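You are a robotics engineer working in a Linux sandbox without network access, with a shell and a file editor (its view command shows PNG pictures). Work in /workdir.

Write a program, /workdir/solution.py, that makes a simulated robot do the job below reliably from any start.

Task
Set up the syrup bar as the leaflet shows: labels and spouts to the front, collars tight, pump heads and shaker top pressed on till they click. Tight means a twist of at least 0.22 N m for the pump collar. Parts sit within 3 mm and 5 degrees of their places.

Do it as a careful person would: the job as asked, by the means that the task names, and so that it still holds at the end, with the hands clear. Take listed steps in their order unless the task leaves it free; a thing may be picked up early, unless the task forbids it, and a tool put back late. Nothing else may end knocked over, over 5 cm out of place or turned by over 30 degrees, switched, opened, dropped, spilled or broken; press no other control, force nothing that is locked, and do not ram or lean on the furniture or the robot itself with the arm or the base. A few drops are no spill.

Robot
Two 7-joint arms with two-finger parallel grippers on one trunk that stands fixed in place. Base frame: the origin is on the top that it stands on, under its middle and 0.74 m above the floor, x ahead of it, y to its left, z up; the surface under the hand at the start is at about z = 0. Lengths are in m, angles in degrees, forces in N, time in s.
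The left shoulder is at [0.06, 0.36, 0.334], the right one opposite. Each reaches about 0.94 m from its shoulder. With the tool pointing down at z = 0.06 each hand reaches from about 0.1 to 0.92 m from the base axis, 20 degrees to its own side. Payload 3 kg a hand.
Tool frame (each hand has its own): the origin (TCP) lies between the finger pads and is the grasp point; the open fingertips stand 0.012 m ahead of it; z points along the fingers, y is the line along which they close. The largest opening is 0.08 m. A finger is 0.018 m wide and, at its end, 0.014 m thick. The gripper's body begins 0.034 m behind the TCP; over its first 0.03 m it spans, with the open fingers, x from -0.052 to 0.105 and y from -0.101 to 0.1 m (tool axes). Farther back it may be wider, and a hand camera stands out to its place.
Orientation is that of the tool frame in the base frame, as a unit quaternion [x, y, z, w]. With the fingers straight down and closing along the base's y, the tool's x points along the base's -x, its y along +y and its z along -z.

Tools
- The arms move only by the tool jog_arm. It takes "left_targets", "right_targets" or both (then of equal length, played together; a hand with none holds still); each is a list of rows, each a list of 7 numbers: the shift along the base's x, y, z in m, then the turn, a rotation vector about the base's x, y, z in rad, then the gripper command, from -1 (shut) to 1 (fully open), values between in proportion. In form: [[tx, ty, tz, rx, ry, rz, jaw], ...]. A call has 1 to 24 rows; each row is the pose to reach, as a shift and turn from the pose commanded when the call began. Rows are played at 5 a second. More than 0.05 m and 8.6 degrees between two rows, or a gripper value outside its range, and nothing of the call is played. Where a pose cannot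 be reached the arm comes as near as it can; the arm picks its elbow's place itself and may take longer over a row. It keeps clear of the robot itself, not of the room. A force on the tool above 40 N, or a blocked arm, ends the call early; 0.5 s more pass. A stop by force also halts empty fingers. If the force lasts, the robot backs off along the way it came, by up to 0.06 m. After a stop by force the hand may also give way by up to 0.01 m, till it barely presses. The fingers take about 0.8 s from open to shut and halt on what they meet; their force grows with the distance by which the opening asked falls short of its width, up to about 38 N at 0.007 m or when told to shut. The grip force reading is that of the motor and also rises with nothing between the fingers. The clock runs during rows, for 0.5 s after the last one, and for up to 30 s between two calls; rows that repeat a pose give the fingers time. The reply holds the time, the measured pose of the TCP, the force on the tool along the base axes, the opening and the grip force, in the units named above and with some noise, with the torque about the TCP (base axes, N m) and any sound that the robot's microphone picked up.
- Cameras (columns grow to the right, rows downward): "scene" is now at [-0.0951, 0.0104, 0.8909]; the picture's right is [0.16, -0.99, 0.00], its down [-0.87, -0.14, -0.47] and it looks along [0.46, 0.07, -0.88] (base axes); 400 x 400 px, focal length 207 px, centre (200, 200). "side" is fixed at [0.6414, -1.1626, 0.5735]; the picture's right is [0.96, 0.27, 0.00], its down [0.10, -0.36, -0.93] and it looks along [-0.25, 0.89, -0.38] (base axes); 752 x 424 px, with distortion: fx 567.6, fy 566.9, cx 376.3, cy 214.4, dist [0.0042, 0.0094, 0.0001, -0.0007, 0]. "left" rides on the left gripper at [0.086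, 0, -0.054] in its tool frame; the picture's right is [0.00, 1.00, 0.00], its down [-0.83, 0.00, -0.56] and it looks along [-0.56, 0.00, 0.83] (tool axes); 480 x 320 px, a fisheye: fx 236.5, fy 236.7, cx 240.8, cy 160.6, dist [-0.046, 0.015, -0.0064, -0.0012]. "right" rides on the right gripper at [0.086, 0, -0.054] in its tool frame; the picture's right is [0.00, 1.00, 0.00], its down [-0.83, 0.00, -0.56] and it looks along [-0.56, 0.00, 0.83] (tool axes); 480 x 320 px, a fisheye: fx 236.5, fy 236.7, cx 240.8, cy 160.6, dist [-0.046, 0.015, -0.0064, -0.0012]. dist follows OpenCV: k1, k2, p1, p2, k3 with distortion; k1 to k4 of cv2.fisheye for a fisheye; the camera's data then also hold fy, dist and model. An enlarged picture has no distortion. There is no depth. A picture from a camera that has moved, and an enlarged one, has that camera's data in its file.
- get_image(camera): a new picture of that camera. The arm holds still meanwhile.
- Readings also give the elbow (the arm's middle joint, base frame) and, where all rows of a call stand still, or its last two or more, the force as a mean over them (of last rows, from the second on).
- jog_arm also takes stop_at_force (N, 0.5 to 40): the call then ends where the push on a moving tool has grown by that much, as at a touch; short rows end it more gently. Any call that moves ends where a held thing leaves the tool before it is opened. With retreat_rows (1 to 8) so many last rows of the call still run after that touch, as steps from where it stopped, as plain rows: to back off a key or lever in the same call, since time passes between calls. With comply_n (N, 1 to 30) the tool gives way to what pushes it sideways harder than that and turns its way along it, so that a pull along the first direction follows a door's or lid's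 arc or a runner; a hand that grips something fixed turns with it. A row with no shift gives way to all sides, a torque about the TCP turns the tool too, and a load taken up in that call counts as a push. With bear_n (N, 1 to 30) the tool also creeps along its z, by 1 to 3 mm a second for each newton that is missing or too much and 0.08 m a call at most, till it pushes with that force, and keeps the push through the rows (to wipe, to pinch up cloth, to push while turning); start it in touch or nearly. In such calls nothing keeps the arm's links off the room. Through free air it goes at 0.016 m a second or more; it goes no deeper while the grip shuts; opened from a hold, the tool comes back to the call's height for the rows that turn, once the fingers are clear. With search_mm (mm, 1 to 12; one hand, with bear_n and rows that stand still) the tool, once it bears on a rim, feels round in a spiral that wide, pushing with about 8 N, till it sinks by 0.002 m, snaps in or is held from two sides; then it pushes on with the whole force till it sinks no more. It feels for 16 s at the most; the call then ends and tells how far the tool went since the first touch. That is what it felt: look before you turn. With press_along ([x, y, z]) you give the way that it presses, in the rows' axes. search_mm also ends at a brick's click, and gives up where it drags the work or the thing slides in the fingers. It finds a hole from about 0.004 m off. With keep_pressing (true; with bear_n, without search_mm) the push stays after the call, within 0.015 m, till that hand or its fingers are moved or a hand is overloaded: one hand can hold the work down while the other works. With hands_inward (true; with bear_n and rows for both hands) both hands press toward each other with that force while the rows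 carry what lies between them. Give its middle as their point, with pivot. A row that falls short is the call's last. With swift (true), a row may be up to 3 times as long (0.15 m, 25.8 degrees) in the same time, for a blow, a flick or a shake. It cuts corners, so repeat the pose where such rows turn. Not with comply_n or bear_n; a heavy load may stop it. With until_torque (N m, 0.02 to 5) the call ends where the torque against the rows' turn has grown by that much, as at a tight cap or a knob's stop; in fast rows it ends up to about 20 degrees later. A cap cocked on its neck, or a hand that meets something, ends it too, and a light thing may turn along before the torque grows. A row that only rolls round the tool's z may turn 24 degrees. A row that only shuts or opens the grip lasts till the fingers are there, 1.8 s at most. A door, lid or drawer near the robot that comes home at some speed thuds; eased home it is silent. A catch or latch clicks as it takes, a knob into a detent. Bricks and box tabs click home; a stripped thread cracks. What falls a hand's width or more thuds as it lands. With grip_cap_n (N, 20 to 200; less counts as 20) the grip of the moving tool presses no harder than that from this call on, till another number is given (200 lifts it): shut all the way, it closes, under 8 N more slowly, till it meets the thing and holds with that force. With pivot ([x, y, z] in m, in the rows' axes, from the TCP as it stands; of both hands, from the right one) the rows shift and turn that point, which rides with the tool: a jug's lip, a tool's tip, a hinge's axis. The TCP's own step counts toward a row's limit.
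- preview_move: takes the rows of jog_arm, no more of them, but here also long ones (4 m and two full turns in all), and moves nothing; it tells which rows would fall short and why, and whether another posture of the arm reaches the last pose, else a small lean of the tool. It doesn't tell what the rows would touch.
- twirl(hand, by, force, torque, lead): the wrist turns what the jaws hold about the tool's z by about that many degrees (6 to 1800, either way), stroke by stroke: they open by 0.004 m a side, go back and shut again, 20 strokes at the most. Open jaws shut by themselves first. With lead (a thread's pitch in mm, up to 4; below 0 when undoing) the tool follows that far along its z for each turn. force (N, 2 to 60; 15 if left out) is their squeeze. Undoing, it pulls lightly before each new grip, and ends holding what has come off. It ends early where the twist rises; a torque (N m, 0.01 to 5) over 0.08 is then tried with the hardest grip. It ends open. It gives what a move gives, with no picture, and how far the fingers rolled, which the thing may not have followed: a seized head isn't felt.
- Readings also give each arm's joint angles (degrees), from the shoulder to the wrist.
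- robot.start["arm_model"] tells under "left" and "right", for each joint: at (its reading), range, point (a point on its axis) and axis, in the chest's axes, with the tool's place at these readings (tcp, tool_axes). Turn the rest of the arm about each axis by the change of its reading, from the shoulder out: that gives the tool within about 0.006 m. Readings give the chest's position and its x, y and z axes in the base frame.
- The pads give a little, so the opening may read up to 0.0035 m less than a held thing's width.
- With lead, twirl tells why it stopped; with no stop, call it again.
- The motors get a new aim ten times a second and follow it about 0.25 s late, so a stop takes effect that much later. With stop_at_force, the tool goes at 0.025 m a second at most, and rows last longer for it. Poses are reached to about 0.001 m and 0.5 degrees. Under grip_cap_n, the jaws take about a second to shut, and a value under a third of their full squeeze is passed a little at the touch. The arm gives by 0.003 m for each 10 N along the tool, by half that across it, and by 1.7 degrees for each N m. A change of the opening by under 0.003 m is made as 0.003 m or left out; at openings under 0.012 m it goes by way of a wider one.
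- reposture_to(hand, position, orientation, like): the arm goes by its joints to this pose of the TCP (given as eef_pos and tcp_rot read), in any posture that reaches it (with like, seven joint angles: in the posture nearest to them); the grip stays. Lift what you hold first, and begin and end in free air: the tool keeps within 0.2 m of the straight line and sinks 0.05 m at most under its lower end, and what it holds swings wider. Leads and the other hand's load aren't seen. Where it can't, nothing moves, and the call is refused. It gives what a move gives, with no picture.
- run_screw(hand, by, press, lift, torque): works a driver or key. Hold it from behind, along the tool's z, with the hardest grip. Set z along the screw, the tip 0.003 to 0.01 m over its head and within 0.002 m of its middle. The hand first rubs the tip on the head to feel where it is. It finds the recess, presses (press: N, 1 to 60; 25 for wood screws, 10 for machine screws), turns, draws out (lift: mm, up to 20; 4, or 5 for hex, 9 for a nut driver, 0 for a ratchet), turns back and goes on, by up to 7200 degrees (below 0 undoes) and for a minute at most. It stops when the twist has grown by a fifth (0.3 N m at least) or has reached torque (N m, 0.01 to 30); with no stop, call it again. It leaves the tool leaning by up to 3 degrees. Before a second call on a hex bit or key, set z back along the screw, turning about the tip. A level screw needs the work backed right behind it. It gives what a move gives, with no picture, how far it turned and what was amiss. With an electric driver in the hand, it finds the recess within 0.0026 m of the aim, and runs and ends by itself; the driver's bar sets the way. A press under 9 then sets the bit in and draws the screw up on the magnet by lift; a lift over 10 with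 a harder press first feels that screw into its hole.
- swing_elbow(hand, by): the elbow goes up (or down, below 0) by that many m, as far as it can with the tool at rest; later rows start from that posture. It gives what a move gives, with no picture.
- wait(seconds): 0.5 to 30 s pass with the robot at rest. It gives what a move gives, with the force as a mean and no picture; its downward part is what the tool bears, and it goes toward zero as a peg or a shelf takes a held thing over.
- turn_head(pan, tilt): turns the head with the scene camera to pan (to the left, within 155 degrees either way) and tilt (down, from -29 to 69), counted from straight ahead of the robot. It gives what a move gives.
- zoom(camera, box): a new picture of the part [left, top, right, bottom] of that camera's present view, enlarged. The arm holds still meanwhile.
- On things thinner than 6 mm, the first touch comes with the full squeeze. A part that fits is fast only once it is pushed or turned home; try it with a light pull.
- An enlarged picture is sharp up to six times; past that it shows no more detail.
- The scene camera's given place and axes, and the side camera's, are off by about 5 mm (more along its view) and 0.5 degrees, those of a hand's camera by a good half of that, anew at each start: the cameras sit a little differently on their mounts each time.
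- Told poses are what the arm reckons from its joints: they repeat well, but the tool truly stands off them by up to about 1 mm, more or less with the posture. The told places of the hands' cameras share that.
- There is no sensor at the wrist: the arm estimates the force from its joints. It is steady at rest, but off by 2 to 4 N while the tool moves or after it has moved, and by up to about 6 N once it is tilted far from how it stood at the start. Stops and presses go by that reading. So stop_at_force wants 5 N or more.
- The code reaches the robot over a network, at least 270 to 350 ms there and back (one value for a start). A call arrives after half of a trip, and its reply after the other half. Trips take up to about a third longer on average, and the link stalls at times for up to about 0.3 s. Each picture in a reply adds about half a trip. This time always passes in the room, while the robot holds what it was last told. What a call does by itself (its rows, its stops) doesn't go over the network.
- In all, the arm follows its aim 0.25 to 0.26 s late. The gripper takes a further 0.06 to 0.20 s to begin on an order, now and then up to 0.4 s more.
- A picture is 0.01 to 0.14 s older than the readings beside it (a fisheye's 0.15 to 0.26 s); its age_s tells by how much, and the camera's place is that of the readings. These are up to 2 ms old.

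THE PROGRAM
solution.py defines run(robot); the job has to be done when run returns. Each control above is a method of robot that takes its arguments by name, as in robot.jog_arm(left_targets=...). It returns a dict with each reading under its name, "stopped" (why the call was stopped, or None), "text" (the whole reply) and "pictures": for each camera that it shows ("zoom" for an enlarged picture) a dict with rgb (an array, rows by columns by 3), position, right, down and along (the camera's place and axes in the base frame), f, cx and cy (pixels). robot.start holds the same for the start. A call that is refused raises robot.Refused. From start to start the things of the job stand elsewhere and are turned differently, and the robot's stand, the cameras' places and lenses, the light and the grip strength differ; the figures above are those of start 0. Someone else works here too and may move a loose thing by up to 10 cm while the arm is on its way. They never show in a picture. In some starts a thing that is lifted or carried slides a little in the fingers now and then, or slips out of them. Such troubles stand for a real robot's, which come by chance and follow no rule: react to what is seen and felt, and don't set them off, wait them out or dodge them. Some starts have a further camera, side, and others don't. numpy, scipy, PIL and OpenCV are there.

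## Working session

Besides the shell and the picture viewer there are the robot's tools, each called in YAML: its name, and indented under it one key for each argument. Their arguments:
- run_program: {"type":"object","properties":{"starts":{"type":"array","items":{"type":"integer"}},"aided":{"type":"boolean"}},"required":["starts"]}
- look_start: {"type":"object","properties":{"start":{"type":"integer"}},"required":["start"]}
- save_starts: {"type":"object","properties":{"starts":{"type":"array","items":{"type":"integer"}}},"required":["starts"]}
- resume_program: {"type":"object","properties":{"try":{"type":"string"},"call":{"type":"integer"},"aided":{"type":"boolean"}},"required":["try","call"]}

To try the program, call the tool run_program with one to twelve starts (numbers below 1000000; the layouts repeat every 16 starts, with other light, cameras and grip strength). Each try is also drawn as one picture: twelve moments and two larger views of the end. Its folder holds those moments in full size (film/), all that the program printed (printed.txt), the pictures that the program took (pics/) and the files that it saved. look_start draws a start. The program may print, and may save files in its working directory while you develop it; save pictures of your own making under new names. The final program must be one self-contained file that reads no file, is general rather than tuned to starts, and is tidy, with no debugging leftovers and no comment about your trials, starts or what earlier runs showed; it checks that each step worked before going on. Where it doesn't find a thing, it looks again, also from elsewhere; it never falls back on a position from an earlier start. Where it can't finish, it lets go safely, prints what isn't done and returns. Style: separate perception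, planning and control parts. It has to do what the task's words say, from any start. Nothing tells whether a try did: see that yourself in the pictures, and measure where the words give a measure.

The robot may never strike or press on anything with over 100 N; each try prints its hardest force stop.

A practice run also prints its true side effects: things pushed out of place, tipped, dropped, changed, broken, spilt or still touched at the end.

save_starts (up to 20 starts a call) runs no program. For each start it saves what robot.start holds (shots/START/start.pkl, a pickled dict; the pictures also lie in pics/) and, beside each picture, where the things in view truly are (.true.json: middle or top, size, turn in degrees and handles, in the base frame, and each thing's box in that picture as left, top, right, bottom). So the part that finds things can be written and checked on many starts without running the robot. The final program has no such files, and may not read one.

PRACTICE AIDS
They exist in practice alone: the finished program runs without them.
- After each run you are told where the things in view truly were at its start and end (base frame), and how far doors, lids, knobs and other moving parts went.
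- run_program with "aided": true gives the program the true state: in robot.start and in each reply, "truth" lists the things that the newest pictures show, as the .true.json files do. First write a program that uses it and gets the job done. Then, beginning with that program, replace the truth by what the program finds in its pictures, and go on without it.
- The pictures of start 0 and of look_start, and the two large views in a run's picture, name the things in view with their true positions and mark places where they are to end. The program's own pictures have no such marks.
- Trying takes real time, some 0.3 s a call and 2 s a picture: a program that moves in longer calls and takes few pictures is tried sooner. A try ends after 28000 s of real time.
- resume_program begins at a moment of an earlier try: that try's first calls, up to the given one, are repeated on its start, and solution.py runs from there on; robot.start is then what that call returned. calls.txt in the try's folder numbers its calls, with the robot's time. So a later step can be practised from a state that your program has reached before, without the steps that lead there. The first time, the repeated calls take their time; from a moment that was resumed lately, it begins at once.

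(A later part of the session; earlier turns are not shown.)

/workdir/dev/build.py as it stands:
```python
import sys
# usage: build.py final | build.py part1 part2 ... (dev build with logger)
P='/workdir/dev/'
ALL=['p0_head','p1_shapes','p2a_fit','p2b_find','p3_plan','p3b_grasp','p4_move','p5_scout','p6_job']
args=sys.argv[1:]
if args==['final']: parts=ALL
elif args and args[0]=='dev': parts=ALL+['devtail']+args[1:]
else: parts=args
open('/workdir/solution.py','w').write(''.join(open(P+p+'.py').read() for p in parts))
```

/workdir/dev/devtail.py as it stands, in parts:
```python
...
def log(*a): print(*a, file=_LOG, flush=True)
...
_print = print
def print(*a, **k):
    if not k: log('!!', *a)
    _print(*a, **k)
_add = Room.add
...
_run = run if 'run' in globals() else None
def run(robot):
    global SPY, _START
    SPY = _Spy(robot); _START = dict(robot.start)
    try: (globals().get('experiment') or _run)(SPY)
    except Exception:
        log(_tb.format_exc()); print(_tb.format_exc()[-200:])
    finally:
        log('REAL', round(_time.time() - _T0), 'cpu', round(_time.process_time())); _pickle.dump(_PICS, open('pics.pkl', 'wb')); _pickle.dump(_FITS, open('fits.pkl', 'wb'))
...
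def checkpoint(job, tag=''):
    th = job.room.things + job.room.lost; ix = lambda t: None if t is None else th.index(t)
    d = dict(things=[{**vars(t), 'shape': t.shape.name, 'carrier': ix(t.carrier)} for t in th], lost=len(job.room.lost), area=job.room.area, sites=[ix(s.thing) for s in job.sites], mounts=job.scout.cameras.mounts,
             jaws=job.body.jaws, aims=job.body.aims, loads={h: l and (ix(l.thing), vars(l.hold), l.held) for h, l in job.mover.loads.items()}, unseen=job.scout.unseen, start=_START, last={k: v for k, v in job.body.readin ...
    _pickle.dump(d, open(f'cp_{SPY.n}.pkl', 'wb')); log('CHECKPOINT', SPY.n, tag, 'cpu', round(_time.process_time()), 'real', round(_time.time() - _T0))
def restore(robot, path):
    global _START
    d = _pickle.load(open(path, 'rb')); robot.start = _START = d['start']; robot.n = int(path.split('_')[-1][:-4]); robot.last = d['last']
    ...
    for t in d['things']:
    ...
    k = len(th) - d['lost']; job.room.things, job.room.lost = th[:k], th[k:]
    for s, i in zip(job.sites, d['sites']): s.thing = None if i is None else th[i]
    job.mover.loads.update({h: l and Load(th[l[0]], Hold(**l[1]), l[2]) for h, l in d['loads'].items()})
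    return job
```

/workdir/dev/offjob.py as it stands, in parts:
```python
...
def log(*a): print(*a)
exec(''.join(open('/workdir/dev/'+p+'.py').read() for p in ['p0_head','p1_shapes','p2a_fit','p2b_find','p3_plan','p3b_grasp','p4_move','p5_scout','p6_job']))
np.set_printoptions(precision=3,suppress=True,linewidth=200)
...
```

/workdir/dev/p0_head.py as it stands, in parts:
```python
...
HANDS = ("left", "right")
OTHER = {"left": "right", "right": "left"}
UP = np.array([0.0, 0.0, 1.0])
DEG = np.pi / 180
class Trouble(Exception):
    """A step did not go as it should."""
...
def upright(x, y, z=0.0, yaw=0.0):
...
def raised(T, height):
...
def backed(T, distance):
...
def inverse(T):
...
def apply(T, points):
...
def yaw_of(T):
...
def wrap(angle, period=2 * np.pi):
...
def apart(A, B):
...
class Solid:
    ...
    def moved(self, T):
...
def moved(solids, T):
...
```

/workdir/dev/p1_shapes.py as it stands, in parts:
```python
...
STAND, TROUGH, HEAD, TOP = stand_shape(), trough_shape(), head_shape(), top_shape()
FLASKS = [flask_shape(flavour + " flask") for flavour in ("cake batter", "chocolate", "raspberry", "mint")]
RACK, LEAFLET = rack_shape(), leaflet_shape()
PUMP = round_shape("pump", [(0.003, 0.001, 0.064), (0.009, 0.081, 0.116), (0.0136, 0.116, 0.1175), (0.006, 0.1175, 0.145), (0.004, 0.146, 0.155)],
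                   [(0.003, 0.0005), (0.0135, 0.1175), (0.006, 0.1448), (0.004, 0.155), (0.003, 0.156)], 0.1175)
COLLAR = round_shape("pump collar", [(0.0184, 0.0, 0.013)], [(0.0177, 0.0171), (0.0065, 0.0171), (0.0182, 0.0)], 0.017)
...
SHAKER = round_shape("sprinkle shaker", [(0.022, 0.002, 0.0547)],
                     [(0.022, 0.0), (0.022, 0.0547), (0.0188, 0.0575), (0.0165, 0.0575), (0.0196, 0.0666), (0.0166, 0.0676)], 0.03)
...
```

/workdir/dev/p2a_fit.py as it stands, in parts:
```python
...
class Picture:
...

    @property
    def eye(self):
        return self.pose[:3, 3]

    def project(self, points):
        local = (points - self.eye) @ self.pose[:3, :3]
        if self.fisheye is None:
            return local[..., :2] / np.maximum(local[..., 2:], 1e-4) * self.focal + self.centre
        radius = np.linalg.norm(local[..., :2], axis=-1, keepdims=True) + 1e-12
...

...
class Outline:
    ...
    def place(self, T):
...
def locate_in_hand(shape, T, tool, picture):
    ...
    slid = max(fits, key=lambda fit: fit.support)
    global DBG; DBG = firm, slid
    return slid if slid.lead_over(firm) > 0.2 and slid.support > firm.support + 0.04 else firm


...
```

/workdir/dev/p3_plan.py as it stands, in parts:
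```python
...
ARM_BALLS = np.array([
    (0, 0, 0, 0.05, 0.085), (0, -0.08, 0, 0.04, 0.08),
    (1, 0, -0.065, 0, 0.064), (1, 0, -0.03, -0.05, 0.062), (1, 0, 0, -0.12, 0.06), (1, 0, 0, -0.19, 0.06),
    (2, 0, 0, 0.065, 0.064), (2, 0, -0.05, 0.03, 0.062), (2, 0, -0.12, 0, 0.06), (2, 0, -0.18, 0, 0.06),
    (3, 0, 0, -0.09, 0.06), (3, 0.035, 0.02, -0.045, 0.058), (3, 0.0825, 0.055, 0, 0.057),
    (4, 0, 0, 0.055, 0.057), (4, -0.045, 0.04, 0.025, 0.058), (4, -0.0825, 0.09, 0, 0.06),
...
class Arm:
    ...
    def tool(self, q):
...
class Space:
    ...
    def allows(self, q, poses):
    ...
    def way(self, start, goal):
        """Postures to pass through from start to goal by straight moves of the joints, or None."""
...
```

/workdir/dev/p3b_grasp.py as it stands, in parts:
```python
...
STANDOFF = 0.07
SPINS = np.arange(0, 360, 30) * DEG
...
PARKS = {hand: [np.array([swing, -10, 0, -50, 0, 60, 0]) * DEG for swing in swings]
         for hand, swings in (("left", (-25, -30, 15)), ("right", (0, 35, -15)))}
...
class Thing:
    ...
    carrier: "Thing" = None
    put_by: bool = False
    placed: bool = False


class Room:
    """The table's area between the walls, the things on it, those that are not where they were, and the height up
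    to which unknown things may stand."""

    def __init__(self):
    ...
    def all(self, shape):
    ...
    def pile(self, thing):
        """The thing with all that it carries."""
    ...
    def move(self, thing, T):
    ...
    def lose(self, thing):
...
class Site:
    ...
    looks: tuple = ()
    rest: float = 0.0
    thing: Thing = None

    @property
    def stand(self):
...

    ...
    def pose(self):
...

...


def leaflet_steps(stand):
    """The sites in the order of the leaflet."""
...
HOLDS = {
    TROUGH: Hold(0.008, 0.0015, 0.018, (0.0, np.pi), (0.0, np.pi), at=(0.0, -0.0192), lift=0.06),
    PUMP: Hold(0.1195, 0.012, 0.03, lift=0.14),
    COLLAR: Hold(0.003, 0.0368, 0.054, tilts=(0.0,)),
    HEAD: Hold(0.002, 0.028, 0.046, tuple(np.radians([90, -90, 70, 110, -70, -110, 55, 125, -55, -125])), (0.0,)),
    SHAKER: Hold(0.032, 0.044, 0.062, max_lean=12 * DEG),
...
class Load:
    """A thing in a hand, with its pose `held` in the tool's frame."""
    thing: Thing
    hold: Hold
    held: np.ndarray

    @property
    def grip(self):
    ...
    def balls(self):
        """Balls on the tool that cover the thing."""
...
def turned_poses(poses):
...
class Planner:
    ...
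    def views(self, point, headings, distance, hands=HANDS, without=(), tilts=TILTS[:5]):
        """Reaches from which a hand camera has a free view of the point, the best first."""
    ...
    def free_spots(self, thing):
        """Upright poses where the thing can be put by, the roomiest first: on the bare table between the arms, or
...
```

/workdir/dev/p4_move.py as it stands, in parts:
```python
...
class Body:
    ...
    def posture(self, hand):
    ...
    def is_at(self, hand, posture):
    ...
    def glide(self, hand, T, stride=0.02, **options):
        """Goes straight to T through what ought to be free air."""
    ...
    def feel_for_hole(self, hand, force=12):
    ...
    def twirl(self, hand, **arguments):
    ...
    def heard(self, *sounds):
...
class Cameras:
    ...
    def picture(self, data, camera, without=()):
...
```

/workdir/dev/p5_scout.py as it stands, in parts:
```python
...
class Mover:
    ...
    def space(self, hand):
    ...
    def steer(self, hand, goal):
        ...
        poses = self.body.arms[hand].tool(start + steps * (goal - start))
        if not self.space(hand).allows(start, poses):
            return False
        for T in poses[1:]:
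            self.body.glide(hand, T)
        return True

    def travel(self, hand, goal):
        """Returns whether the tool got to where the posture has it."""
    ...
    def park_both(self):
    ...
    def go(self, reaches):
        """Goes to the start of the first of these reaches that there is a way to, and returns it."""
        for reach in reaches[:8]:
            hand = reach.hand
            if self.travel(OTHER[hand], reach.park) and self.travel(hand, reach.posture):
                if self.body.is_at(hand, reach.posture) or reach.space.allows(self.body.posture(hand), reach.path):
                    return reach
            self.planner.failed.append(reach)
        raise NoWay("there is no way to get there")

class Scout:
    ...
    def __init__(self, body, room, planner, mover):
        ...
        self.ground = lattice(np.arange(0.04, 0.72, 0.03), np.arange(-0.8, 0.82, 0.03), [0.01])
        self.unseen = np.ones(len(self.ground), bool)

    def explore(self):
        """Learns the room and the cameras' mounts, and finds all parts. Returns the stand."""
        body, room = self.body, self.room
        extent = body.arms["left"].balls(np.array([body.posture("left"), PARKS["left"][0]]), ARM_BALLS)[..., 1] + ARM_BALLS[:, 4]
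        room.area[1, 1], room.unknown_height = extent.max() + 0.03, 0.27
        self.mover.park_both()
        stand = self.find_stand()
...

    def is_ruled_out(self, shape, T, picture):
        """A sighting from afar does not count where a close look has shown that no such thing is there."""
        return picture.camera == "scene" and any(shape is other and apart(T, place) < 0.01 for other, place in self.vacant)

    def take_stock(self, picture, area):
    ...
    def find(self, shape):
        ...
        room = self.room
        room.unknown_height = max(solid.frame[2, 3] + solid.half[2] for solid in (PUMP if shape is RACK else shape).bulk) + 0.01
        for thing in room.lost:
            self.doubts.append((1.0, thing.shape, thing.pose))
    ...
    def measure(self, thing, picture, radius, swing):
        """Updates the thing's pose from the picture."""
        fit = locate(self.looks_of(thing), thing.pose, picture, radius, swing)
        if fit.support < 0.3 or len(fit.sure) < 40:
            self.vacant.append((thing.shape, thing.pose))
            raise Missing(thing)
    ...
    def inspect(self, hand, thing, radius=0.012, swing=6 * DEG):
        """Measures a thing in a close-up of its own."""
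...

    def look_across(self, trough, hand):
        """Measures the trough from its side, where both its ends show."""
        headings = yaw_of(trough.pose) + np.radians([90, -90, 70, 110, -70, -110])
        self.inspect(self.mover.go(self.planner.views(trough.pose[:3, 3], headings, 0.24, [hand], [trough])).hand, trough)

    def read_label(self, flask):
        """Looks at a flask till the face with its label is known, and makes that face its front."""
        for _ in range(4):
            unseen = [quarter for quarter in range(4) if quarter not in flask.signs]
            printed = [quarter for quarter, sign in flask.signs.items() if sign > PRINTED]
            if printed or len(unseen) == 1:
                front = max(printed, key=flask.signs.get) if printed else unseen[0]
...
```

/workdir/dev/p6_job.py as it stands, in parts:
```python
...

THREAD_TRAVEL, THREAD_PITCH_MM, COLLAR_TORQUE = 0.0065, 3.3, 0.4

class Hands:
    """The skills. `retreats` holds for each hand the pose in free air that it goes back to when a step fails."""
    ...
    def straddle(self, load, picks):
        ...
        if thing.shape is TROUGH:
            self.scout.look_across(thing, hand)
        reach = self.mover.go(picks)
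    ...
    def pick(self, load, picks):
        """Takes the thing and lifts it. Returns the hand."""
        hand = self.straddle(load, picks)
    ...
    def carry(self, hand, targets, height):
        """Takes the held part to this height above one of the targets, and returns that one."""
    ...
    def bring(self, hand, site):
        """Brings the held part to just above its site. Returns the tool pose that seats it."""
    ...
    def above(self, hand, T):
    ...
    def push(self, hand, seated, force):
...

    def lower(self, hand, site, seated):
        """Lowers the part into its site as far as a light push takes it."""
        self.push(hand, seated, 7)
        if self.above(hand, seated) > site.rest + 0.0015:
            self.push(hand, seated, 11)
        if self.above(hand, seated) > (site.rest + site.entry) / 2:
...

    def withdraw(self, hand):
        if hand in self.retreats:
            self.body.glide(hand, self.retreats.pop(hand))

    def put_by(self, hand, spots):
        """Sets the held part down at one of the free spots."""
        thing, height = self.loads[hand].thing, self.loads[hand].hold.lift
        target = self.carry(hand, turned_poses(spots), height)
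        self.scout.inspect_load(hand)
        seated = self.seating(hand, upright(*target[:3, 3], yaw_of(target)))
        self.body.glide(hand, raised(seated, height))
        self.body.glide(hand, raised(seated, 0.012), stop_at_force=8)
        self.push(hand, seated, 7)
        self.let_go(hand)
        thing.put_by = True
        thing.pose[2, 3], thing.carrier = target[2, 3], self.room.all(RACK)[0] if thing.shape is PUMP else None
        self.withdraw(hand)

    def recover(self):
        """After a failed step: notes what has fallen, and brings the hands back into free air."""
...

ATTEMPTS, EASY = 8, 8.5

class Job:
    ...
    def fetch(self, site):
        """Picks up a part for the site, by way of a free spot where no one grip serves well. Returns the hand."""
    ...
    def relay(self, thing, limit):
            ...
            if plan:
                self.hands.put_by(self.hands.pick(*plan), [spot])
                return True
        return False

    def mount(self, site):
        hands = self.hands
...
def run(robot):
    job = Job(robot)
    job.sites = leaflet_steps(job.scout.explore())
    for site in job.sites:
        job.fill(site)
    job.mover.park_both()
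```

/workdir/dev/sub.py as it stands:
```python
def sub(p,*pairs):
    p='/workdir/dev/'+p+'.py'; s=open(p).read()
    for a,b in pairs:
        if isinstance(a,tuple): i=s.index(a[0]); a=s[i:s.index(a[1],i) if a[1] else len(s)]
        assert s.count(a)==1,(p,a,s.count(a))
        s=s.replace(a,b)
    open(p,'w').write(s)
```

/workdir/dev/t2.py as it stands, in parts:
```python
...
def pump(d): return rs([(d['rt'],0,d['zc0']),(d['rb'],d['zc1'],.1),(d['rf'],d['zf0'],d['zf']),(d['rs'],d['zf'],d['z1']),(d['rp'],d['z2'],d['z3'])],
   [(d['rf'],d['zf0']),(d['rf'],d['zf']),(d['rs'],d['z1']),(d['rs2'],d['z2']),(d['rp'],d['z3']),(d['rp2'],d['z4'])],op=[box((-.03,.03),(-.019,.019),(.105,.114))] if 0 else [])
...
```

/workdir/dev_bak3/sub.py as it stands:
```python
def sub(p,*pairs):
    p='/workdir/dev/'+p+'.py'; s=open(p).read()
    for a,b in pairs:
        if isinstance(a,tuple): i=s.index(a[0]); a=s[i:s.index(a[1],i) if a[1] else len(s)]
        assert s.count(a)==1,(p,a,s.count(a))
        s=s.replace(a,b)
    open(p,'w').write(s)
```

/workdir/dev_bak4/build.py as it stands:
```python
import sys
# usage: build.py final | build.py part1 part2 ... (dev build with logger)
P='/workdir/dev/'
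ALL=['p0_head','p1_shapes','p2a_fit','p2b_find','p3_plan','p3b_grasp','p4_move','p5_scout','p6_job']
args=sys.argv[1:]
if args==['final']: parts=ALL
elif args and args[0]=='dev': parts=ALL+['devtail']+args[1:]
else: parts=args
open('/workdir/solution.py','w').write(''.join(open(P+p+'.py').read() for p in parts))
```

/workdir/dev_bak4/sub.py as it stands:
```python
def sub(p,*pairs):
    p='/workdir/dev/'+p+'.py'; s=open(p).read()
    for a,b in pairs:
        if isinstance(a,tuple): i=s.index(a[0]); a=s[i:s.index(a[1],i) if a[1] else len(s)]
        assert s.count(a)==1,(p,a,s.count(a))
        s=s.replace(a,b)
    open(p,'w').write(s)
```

```bash
cd /workdir; cat > /tmp/e3.py <<'EOF'
exec(open('/workdir/dev/sub.py').read())
sub('p2a_fit',("    global DBG; DBG = firm, slid\n",""))
sub('p3b_grasp',
('''    """A thing in a hand, with its pose `held` in the tool's frame."""
    thing: Thing
    hold: Hold
    held: np.ndarray
''','''    """A thing in a hand, with its pose `held` in the tool's frame. After so many `tries` at a site it is put by."""
    thing: Thing
    hold: Hold
    held: np.ndarray
    tries: int = 2
'''),
('''    rest: float = 0.0
    thing: Thing = None
''','''    rest: float = 0.0
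    thing: Thing = None
    done: bool = False
'''),
('''    @property
    def targets(self):
''','''    @property
    def caught(self):
        """The height below which the part can't be standing on the rim, even if it has slid in the fingers."""
        return max(self.rest + 0.002, self.entry - 0.008)

    @property
    def targets(self):
'''))
sub('p5_scout',
('''        if not self.space(hand).allows(start, poses):
            return False
        for T in poses[1:]:
            self.body.glide(hand, T)
        return True
''','''        return self.space(hand).allows(start, poses) and all(self.body.move(hand, T) for T in poses[1:])
'''),
('''            hand = reach.hand
            if self.travel(OTHER[hand], reach.park) and self.travel(hand, reach.posture):
                if self.body.is_at(hand, reach.posture) or reach.space.allows(self.body.posture(hand), reach.path):
                    return reach
            self.planner.failed.append(reach)
''','''            hand = reach.hand
            self.planner.failed.append(reach)
            if self.travel(OTHER[hand], reach.park) and self.travel(hand, reach.posture):
                if self.body.is_at(hand, reach.posture) or reach.space.allows(self.body.posture(hand), reach.path):
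                    return self.planner.failed.pop()
'''),
('''        self.unseen = np.ones(len(self.ground), bool)

''','''        self.unseen = np.ones(len(self.ground), bool)
        extent = body.arms["left"].balls(np.array([body.posture("left"), PARKS["left"][0]]), ARM_BALLS)[..., 1] + ARM_BALLS[:, 4]
        room.area[1, 1] = extent.max() + 0.03

'''),
('''        extent = body.arms["left"].balls(np.array([body.posture("left"), PARKS["left"][0]]), ARM_BALLS)[..., 1] + ARM_BALLS[:, 4]
        room.area[1, 1], room.unknown_height = extent.max() + 0.03, 0.27
''','''        room.unknown_height = 0.27
'''),
('''        return picture.camera == "scene" and any(shape is other and apart(T, place) < 0.01 for other, place in self.vacant)
''','''        return picture.camera == "scene" and self.misses(shape, T) > 0
'''),
('''    def is_ruled_out(''','''    def misses(self, shape, T):
        """How often a close look has failed to show such a thing at this place."""
        return sum(shape is other and apart(T, place) < 0.01 for other, place in self.vacant)

    def is_ruled_out('''),
('''        room.unknown_height = max(solid.frame[2, 3] + solid.half[2] for solid in (PUMP if shape is RACK else shape).bulk) + 0.01
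''','''        solids = shape.bulk + [solid for thing in room.lost for solid in moved(thing.shape.bulk, thing.pose)]
        room.unknown_height = max(solid.frame[2, 3] + solid.half[2] for solid in solids) + 0.01
'''),
('''        """Updates the thing's pose from the picture."""
''','''        """Updates the thing's pose from the picture. One that was found again where it seemed missing may show less clearly."""
'''),
('''        if fit.support < 0.3 or len(fit.sure) < 40:
''','''        least = (0.28 if thing.shape is SHAKER else 0.4) * max(0.6, 0.8 ** self.misses(thing.shape, thing.pose))
        if fit.support < least or len(fit.sure) < 40:
'''),
('''    def read_label(self, flask):
        """Looks at a flask till the face with its label is known, and makes that face its front."""
''','''    def read_label(self, flask, by_sight=False):
        """Looks at a flask till the face with its label is known, and makes that face its front. Unless the label has to
        be known `by_sight`, three blank faces tell where it is."""
'''),
("            if printed or len(unseen) == 1:","            if printed or len(unseen) == 1 and not by_sight:"),
)
sub('p6_job',
('''        """Takes the thing and lifts it. Returns the hand."""''','''        """Takes the thing and lifts it. Returns the hand."""'''),
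(('    def lower(','    def withdraw('),'''    def clicked(self):
        return self.body.heard("snap", "click")

    def lower(self, hand, seated, rest, caught):
        """Lowers the held part into a hole or onto a pin as far as a light push takes it."""
        self.body.sounds.clear()
        self.push(hand, seated, 7)
        if self.above(hand, seated) > rest + 0.0015:
            self.push(hand, seated, 11)
        if self.above(hand, seated) > caught and not self.clicked():
            self.body.feel_for_hole(hand)
        if self.above(hand, seated) > caught and not self.clicked():
            raise Trouble(f"the {self.loads[hand].thing.shape.name} does not go in")

    def press(self, hand, site, seated):
        """Presses the held part down on its site. Returns whether it clicked."""
        for force in (22, 32, 38):
            if not self.clicked():
                self.push(hand, seated, force)
        if not self.clicked() and self.above(hand, seated) > site.rest / 2 - 0.002:
            raise Trouble(f"the {site.shape.name} does not go home")
        return self.clicked()

    def screw(self, hand, site):
        """Turns the collar between the open jaws down its thread. Returns whether it became tight. One that jams long
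        before the thread's end is turned back and started anew."""
        body, lowest, turned = self.body, site.pose[2, 3] + 0.0205, 0
        for _ in range(5):
            body.grip(hand, 0.046)
            to_go = THREAD_TRAVEL * np.clip(1 - turned / THREAD_DEGREES, 0, 1)
            body.move(hand, raised(body.aims[hand], lowest + to_go + 0.0015 - body.tool(hand)[2, 3]), stop_at_force=8)
            reply = body.twirl(hand, by=900, force=22, torque=COLLAR_TORQUE, lead=float(max(0.2, 400 * (to_go + 0.0015))))
            turned += abs(reply["fingers rolled"])
            if "torque asked for" in (reply["stopped"] or ""):
                if turned > 0.7 * THREAD_DEGREES:
                    return True
                body.twirl(hand, by=-float(turned + 90), force=30, torque=2 * COLLAR_TORQUE, lead=-1000 * THREAD_TRAVEL * 360 / THREAD_DEGREES)
                turned = 0
        return False

    def straighten(self, hand, site):
        """Turns the head between the open jaws on its pump. Returns whether its spout then points to the front."""
        head = site.thing
        for turns_left in range(3, -1, -1):
            self.scout.inspect(hand, head, 0.003, 15 * DEG)
            error = wrap(yaw_of(site.pose) - yaw_of(head.pose))
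            if abs(error) < 2.5 * DEG or not turns_left:
                return abs(error) < 4.5 * DEG
            self.body.grip(hand, 0.0)
            self.body.move(hand, head.pose @ upright(0, 0, 0, error) @ inverse(head.pose) @ self.body.aims[hand])
            self.body.grip(hand, HOLDS[HEAD].opening)

    def let_go(self, hand):
        load = self.loads[hand]
        T = self.body.tool(hand) @ load.held
        self.body.grip(hand, load.hold.opening)
        self.loads[hand], self.retreats[hand] = None, backed(self.body.tool(hand), STANDOFF)
        load.thing.pose = upright(*T[:3, 3], yaw_of(T))

'''),
('''        self.push(hand, seated, 7)
        self.let_go(hand)
''','''        self.lower(hand, seated, 0.02, 0.02)
        self.let_go(hand)
'''),
("THREAD_TRAVEL, THREAD_PITCH_MM, COLLAR_TORQUE = 0.0065, 3.3, 0.4","THREAD_TRAVEL, THREAD_DEGREES, COLLAR_TORQUE = 0.0065, 730, 0.4"),
('''            if hand in self.retreats:
                self.body.move(hand, self.retreats.pop(hand))
''','''            if hand in self.retreats:
                self.body.move(hand, self.retreats.pop(hand))

    def give_up(self):
        """Sets down what is still held, on a free spot or else on what lies below, and parks the arms."""
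        with suppress(Trouble):
            self.recover()
        for hand in filter(self.loads.get, HANDS):
            with suppress(Trouble):
                self.put_by(hand, self.planner.free_spots(self.loads[hand].thing)[:3])
            with suppress(Trouble):
                if self.loads[hand]:
                    self.body.move(hand, raised(self.body.aims[hand], -self.body.tool(hand)[2, 3]), stop_at_force=7)
                    self.let_go(hand)
                    self.withdraw(hand)
        with suppress(Trouble):
            self.mover.park_both()
'''),
("ATTEMPTS, EASY = 8, 8.5","ATTEMPTS, EASY = 10, 8.5"),
('''                self.hands.put_by(self.hands.pick(*plan), [spot])
''','''                self.hands.put_by(self.hands.pick(replace(plan[0], tries=0), plan[1]), [spot])
'''),
(('    def mount(','def run('),'''    def take(self, site):
        """Returns a hand that holds a part for the site."""
        for hand, load in self.hands.loads.items():
            if load and load.tries:
                return hand
            if load:
                self.hands.put_by(hand, self.planner.free_spots(load.thing)[:3])
        return self.fetch(site)

    def mount(self, site):
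        """Puts a part into the site and makes it fast."""
        hands, hand = self.hands, self.take(site)
        thing = hands.loads[hand].thing
        hands.loads[hand].tries -= 1
        seated = hands.bring(hand, site)
        hands.lower(hand, seated, site.rest, site.caught)
        fast = hands.press(hand, site, seated) if site.shape in (HEAD, TOP) else True
        hands.let_go(hand)
        site.thing, thing.carrier, thing.placed = thing, site.base.thing, True
        thing.pose = upright(*site.pose[:3, 3], yaw_of(thing.pose))
        if site.shape is COLLAR:
            fast = hands.screw(hand, site)
        elif site.shape is HEAD:
            fast &= hands.straighten(hand, site)
        hands.withdraw(hand)
        site.done = fast and (site.rest > 0 or self.check(hand, site))

    def check(self, hand, site):
        """Looks whether a part that is only set in stands right. If not, it counts as a loose part again."""
        thing = site.thing
        site.thing, thing.placed = None, False
        self.scout.inspect(hand, thing, 0.008)
        if thing.shape in FLASKS:
            self.scout.read_label(thing, by_sight=True)
        turned = thing.shape in FLASKS and abs(wrap(yaw_of(thing.pose) - yaw_of(site.pose))) > 4.5 * DEG
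        if turned or apart(thing.pose, site.pose) > 0.004:
            raise Trouble(f"the {thing.shape.name} does not stand right")
        site.thing, thing.placed = thing, True
        return True

    def fill(self, site):
        """Tries till the site has its part, getting over what goes wrong on the way."""
        for _ in range(ATTEMPTS):
            try:
                self.hands.recover()
                if not site.thing:
                    self.mount(site)
                return
            except Trouble as trouble:
                print(f"{site.name}: {trouble}")
                if isinstance(trouble, Missing) and not trouble.thing.carrier in (None, *self.room.all(RACK)):
                    continue
                if isinstance(trouble, Missing) and not any(self.hands.loads.values()):
                    self.room.lose(trouble.thing.carrier or trouble.thing)
        raise Trouble(f"the {site.name} could not be fitted")

    def explore(self):
        for _ in range(3):
            try:
                self.sites = leaflet_steps(self.scout.explore())
                return
            except Trouble as trouble:
                print(f"looking round: {trouble}")
        raise Trouble("the table could not be surveyed")


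'''),
('''    job.sites = leaflet_steps(job.scout.explore())
    for site in job.sites:
        job.fill(site)
    job.mover.park_both()
''','''    try:
        job.explore()
        for site in job.sites:
            job.fill(site)
        job.mover.park_both()
    except Trouble as trouble:
        print(f"Stopped: {trouble}.")
        job.hands.give_up()
    undone = [site.name for site in job.sites or leaflet_steps(None) if not site.done]
    print(f"Not done, or not confirmed: {', '.join(undone)}." if undone else "The syrup bar is set up.")
'''),
)
EOF
python3 /tmp/e3.py; grep -n "fingers rolled\|twirl" runs/025_start3/log.txt | cut -c1-420 | head -5; dev/lg 025_start3 455 480 | cut -c1-200
```

```text
497:#316 twirl {'by': 900, 'force': 22, 'torque': 0.4, 'lead': 3.275} r  t 686.9 p [0.368, -0.3063, 0.1616] F [-2.7, -2.2, -2.9] T [0.09, -0.3, -0.14] w 0.0558 0.0  fingers rolled: 721.0 | strokes: 8 | stopped: the twist at the wrist rose to the torque asked for
556:#362 twirl {'by': 900, 'force': 22, 'torque': 0.4, 'lead': 3.155} l  t 834.8 p [0.3671, -0.2303, 0.1601] F [-1.4, -0.8, -1.1] T [0.11, -0.19, 0.04] w 0.0547 0.1  fingers rolled: 732.0 | strokes: 7 | stopped: the twist at the wrist rose to the torque asked for
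616:#411 twirl {'by': 900, 'force': 22, 'torque': 0.4, 'lead': 3.155} l  t 983.9 p [0.3659, -0.1556, 0.1598] F [-1.0, -1.3, -0.4] T [0.19, -0.19, -0.06] w 0.0558 0.0  fingers rolled: 732.0 | strokes: 7 | stopped: the twist at the wrist rose to the torque asked for
672:#456 twirl {'by': 900, 'force': 22, 'torque': 0.4, 'lead': 3.075} r  t 1134.0 p [0.3661, -0.079, 0.1594] F [-1.9, 0.6, -2.9] T [-0.15, -0.33, -0.09] w 0.0547 0.0  fingers rolled: 740.0 | strokes: 8 | stopped: the twist at the wrist rose to the torque asked for
#455 jog {F8} r d=[0. 0. 6.9] j=0.15 n=1 p [0.3656 -0.0787 0.1667] F [-1.8 -1.2 -1.6] w 0.0459 0.0 
#456 twirl {by: 900 force: 22 torque: 0.4 lead: 3.075} r p [0.3661 -0.079 0.1594] F [-1.9 0.6 -2.9] w 0.0547 0.0 fingers rolled: 740.0 | strokes: 8 | stopped: the twist at the wrist rose to the torque
#457 jog r d=[-0.1 -0.3 70. ] j=0.37 n=4 p [0.3654 -0.0798 0.2297] F [-3.6 -0.3 -2.6] w 0.0547 0.0 
 #458 measure pump collar 0.77 88 moved [0.5 -0.6 0.2] -0.1 ERR [-1.1 0.5 0.2] yaw -0.0 tilt 0.0/0
 done collar of the mint flask [(mint syrup [0.366 -0.079 0.084] 90.0 0) (pump [0.365 -0.078 0.113] -30.0 0) (pump collar [0.366 -0.079 0.147] 39.0 0)]
== head of the cake batter flask
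CHECKPOINT 458 cpu 135 real 680
#464 jog r d=[0. 0. 0.] j=0.15 n=1 p [0.3337 -0.4831 0.0836] F [-1.7 -0.7 -3.0] w 0.0459 0.0 
 #465 measure pump head 0.79 198 moved [0.1 -1.4 0.1] 1.2 ERR [-1.3 -0.9 -0.4] yaw 0.2 tilt 0.0/0
#466 jog r d=[4.3 -4.4 -19.3] r1.2 j=0.15 n=2 p [0.3381 -0.4876 0.0646] F [1.5 -0.4 -1.5] w 0.0459 0.2 
#467 jog {F10} r d=[11.1 -6.6 -48.3] j=0.15 n=3 p [0.3492 -0.4942 0.0157] F [-0.2 -0.2 -1.4] w 0.0459 0.1 
 #468 measure pump head 0.76 139 moved [-0.6 0.2 0.1] -0.0 ERR [-1.9 -0.8 -0.4] yaw 0.2 tilt 0.0/0
#469 jog r d=[0. 0. 0.] j=-1.00 n=1 p [0.3491 -0.4942 0.0158] F [-0.1 -0.1 -1.4] w 0.0272 38.9 
#470 jog r d=[0. 0. 40.] j=-1.00 n=3 p [0.3498 -0.4943 0.0554] F [-2.5 -0.1 -3.0] w 0.0272 38.9 
 #474 in hand 0.64 129 [1. -0.2 0.3] [0.3 0.1 -0.4] ERR [-0. 3.6 0.9] yaw 8.7 tilt 0.2/0 | before ERR [1. 3.6 1. ] yaw 8.3 tilt 0.3/0
 #474 measure pump 0.65 215 moved [-0.3 0. 0.1] -0.0 ERR [-0.4 -0.1 0.2] yaw 0.0 tilt 0.0/0
#475 jog r d=[0.8 0.2 0.1] j=-1.00 n=1 p [0.3684 -0.3066 0.2411] F [-2.9 1.4 -2.9] w 0.0269 38.5 
#476 jog {F8} r d=[0. 0. -31.] j=-1.00 n=2 p [0.3684 -0.3064 0.2098] F [-3.9 -0.1 -1.8] w 0.0269 39.1 
#477 jog {F7} r d=[0. 0. -21.2] j=-1.00 n=11 p [0.3688 -0.3068 0.2035] F [-3.4 1.1 -3.9] w 0.0269 38.6 stopped in row 6: FORCE
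#478 jog {F22} r d=[0. 0. -23.9] j=-1.00 n=12 p [0.3687 -0.3064 0.1964] F [-3.5 -0.3 -1.1] w 0.0269 38.9 heard: snap | stopped in row 9: FORCE
#479 jog r d=[0. 0. 0.] j=0.15 n=1 p [0.3687 -0.3064 0.1964] F [-2.8 0.1 -2.0] w 0.0459 0.1 
#480 jog r d=[17.9 -0.1 67.7] j=0.15 n=4 p [0.3862 -0.3065 0.2641] F [-2.3 2.0 -1.1] w 0.0459 0.1 
```

```bash
cd /workdir; cat > /tmp/e4.py <<'EOF'
exec(open('/workdir/dev/sub.py').read())
sub('p3b_grasp',('''    put_by: bool = False
    placed: bool = False
''','''    put_by: bool = False
    placed: bool = False

    @property
    def bottom(self):
        """The lowest thing of the pile that this one is in."""
        return self.carrier.bottom if self.carrier else self
'''))
sub('p6_job',
("site.rest / 2 - 0.002:","site.rest / 2:"),
("            body.grip(hand, 0.046)\n",""),
(('    def withdraw(','    def put_by('),'''    def withdraw(self, hand):
        self.body.glide(hand, backed(self.body.aims[hand], STANDOFF))
        del self.retreats[hand]

'''),
('''    def put_by(self, hand, spots):
        """Sets the held part down at one of the free spots."""
        thing, height = self.loads[hand].thing, self.loads[hand].hold.lift
        target = self.carry(hand, turned_poses(spots), height)
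''','''    def put_by(self, hand, spots=()):
        """Sets the held part down at one of these spots, or else at any free one."""
        thing, height = self.loads[hand].thing, self.loads[hand].hold.lift
        target = self.carry(hand, turned_poses(spots or self.planner.free_spots(thing)[:3]), height)
'''),
("        self.body.glide(hand, raised(seated, 0.012), stop_at_force=8)\n","        self.body.move(hand, raised(seated, 0.03 if thing.shape is PUMP else 0.012), stop_at_force=8)\n"),
("                self.put_by(hand, self.planner.free_spots(self.loads[hand].thing)[:3])\n","                self.put_by(hand)\n"),
("                self.hands.put_by(hand, self.planner.free_spots(load.thing)[:3])\n","                self.hands.put_by(hand)\n"),
(('    def mount(','    def explore('),'''    def mount(self, site):
        """Puts a part into the site and makes it fast."""
        hands, hand = self.hands, self.take(site)
        thing = hands.loads[hand].thing
        hands.loads[hand].tries -= 1
        seated = hands.bring(hand, site)
        hands.lower(hand, seated, site.rest, site.caught)
        clicked = site.shape in (HEAD, TOP) and hands.press(hand, site, seated)
        hands.let_go(hand)
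        thing.pose = upright(*site.pose[:3, 3], yaw_of(thing.pose))
        if site.base.shape is STAND or site.shape is PUMP:
            hands.withdraw(hand)
            self.check(hand, site, thing)
            site.take(thing, done=True)
            return
        site.take(thing, done=False)
        if site.shape is COLLAR:
            site.done = hands.screw(hand, site)
        else:
            site.done = (site.shape is TOP or hands.straighten(hand, site)) and clicked
        hands.withdraw(hand)

    def check(self, hand, site, thing):
        """Looks whether a part that has been set in stands right; if not, it stays a loose part."""
        try:
            self.scout.inspect(hand, thing, 0.008)
        except Missing:
            self.scout.look_at(thing)
        if thing.shape in FLASKS:
            self.scout.read_label(thing, by_sight=True)
        turned = thing.shape in FLASKS and abs(wrap(yaw_of(thing.pose) - yaw_of(site.pose))) > 4.5 * DEG
        if turned or apart(thing.pose, site.pose) > 0.004:
            raise Trouble(f"the {thing.shape.name} does not stand right")

    def miss(self, thing):
        """Takes a thing that was not seen for moved, along with its pile. The stand gets a second look first."""
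        if thing.bottom.shape is not STAND or self.scout.misses(thing.shape, thing.pose) > 1:
            for hand in filter(self.hands.loads.get, HANDS):
                self.hands.put_by(hand)
            self.room.lose(thing.bottom)

    def fill(self, site):
        """Tries till the site has its part, getting over what goes wrong on the way."""
        last = None
        for _ in range(ATTEMPTS):
            try:
                self.hands.recover()
                if isinstance(last, Missing):
                    self.miss(last.thing)
                if not site.thing:
                    self.mount(site)
                return
            except Trouble as trouble:
                print(f"{site.name}: {trouble}")
                last = trouble
        raise Trouble(f"the {site.name} could not be fitted")

'''))
sub('p3b_grasp',('''    @property
    def caught(self):''','''    def take(self, thing, done):
        self.thing, self.done, thing.carrier, thing.placed = thing, done, self.base.thing, True

    @property
    def caught(self):'''))
sub('p5_scout',('''    def look_across(self, trough, hand):
        """Measures the trough from its side, where both its ends show."""
        headings = yaw_of(trough.pose) + np.radians([90, -90, 70, 110, -70, -110])
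        self.inspect(self.mover.go(self.planner.views(trough.pose[:3, 3], headings, 0.24, [hand], [trough])).hand, trough)
''','''    def look_at(self, thing, hands=HANDS):
        """Measures a thing from a view of its own: the trough from its side, where both its ends show."""
        headings = yaw_of(thing.pose) + np.radians([90, -90, 70, 110, -70, -110]) if thing.shape is TROUGH else SPINS
        point = apply(thing.pose, thing.shape.lid * UP)
        self.inspect(self.mover.go(self.planner.views(point, headings, 0.24, hands, [thing])).hand, thing)
'''))
sub('p6_job',("self.scout.look_across(thing, hand)","self.scout.look_at(thing, [hand])"))
s=open('/workdir/dev/devtail.py').read()
s=s.replace("sites=[ix(s.thing) for s in job.sites]","sites=[ix(s.thing) for s in job.sites], done=[s.done for s in job.sites]").replace("    for s, i in zip(job.sites, d['sites']): s.thing = None if i is None else th[i]\n","    for s, i, k in zip(job.sites, d['sites'], d['done']): s.thing, s.done = None if i is None else th[i], k\n")
s=s.replace("    if not k: log('!!', *a)\n    _print(*a, **k)","    log('!!', *a)\n    if str(a[0])[:4] in ('Stop', 'Not ', 'The ') or 'Error' in str(a[0]): _print(*a, **k)")
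open('/workdir/dev/devtail.py','w').write(s)
EOF
python3 /tmp/e4.py; python3 dev/build.py dev; cat dev/kin.py | head -60
```

```text
# kinematic dry run of the whole job from an explored room: python3 dev/kin.py START...
import sys,glob,json,time
exec(open('/workdir/dev/offjob.py').read())
def dry(path,start,verbose=False):
    job=restore(path); body=job.body; room=job.room
    tr=json.load(open(f'/workdir/shots/{start%16}/pics/000_scene.true.json'))['things']
    for cam in ('left','right','side'):
        try: tr+=json.load(open(f'/workdir/shots/{start%16}/pics/000_{cam}.true.json'))['things']
        except FileNotFoundError: pass
    for sh in FLASKS:
        x=next((t for t in tr if t['name']==sh.name.replace(' flask',' syrup flask')),None)
        if x and not room.all(sh): room.add(sh,upright(*x['centre'][:2],0,x['yaw']*DEG))
        if x: room.all(sh)[0].pose=upright(*room.all(sh)[0].pose[:2,3],0,x['yaw']*DEG)
    if start==6: room.all(TROUGH)[0].pose=upright(.174,-.002,0,54*DEG)
    stats=dict(rep=0,jog=0,deg=0)
    def call(name,**k):
        if name=='reposture_to':
            h=k['hand']; q=body.arms[h].from_readings(np.array(k['like'])); stats['deg']+=np.degrees(np.abs(q-body.posture(h)).max()); setq(job,h,q); stats['rep']+=1
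        elif name=='jog_arm':
            h='left' if 'left_targets' in k else 'right'; row=np.array(k[h+'_targets'][-1]); A=body.aims[h]; a=body.arms[h]
            B=pose(A[:3,3]+row[:3],Rotation.from_rotvec(row[3:6]).as_matrix()@A[:3,:3])
            tr_,ok=a.follow(body.posture(h)[None],[body.tool(h),B]); q=a.step_to(tr_[-1,0],B)[0]
            if np.abs(a.tool(q)-B).max()>.002 or a.joint_room(q)<0: print('   JOG FAILS',h,ok,[f.name for f in __import__('traceback').extract_stack()][-6:-2],np.degrees(body.posture(h)).round(),np.degrees(q).round(),row)
            setq(job,h,q); body.aims[h]=A; stats['jog']+=1
            body.readings[h+'_width']=(row[6]+1)*.04 if row[6]>-1 else stats['w']
        body.readings={**body.readings,'stopped':None}; body.sounds.append('snap')
        return body.readings
    body.call=call
    sc=job.scout; sc.inspect=lambda *a,**k:None; sc.inspect_load=lambda *a,**k:None; sc.read_label=lambda f:None
    hands=job.hands; hands.push=lambda hand,seated,force: body.move(hand,seated); hands.screw=lambda *a:True
    job.check=lambda *a:True
    _pick=hands.pick; out=[]
    def pick(load,picks):
        stats['w']=load.hold.width; tilt=np.degrees(np.arcsin(np.clip(load.grip[2,0],-1,1)))*-1
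        out.append(f"{picks[0].hand[0]}{'/%d'%round(tilt) if abs(tilt)>1 else ''}{'S' if load.hold.short or load.hold.at!=HOLDS[load.thing.shape].at else ''}:{picks[0].cost:.1f}"); return _pick(load,picks)
    hands.pick=pick
    _put=hands.put_by
    def put(*a): out.append('by'); return _put(*a)
    hands.put_by=put
    job.note=lambda site,tr: out.append(f'!{tr}'); globals()['ATTEMPTS']=2
    t0=time.time()
    for s in job.sites:
        if s.thing: continue
        out.append('|'+s.name[:2]); t1=time.time()
        try: job.fill(s)
        except Trouble as e:
            out.append(f'FAIL {e} {[np.round(t.pose[:2,3],3).tolist() for t in room.all(s.shape) if not t.placed]}'); break
        if time.time()-t1>15: out.append(f'({time.time()-t1:.0f}s)')
    print(start,f'cpu {time.time()-t0:.0f}',{k:round(v) for k,v in stats.items() if k!='w'},' '.join(out),flush=True)
    return job
if __name__=='__main__':
  for s in map(int,sys.argv[1:]):
    path={2:'runs/020_start2',4:'runs/020_start4'}.get(s) or sorted(glob.glob(f'runs/02[34]_start{s}'))[-1]
    dry(min(glob.glob(path+'/cp_*.pkl'),key=lambda p:int(p.split('_')[-1][:-4])),s)
```

```bash
cd /workdir; cat > dev/x1.py <<'EOF'
_bring = Hands.bring
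def _skewed(self, hand, site):
    seated = _bring(self, hand, site)
    if site.name == "head of the cake batter flask":
        seated = seated @ upright(0, 0, 0, 0) ; c = upright(*site.pose[:3, 3])
        seated = c @ upright(0, 0, 0, (9 if hand == 'left' else -9) * DEG) @ inverse(c) @ seated
        self.body.glide(hand, raised(seated, site.entry + 0.003)); log('SKEWED')
    return seated
Hands.bring = _skewed
EOF
python3 dev/build.py dev x1; sed -i 's/sc.read_label=lambda f:None/sc.read_label=lambda f,**k:None/; s/hands.screw=lambda \*a:True/hands.screw=hands.straighten=lambda *a:True/; s/job.note=lambda site,tr: out.append(f.!{tr}.); //' dev/kin.py; sed -i "s/for s, i in zip(job.sites, d\['sites'\]): s.thing = None if i is None else th\[i\]/for s, i in zip(job.sites, d['sites']): s.thing = None if i is None else th[i]/" dev/offjob.py; export OMP_NUM_THREADS=1 OPENBLAS_NUM_THREADS=1; timeout 500 python3 dev/kin.py 3 2>&1 | tail -5 | cut -c1-600
```

```text
3 cpu 120 {'rep': 112, 'jog': 239, 'deg': 5003} |dr l:1.5 |ca l:2.7 |ch l:1.2 |ra l:1.1 |mi l/-15:1.5 |pu r/-30:1.2 |pu r/-15:1.3 |pu r/-15:1.3 |pu r:1.6 |co l:5.9 |co r:2.8 |co r/-45:2.8 by l:2.1 |co r/-45:1.5 by r:2.4 |he r/-15:5.3 |he r:2.2 |he r/-15:2.2 |he r/15S:4.9 by r:2.3 |sp r/27:1.8 |sh l/27:4.6
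```

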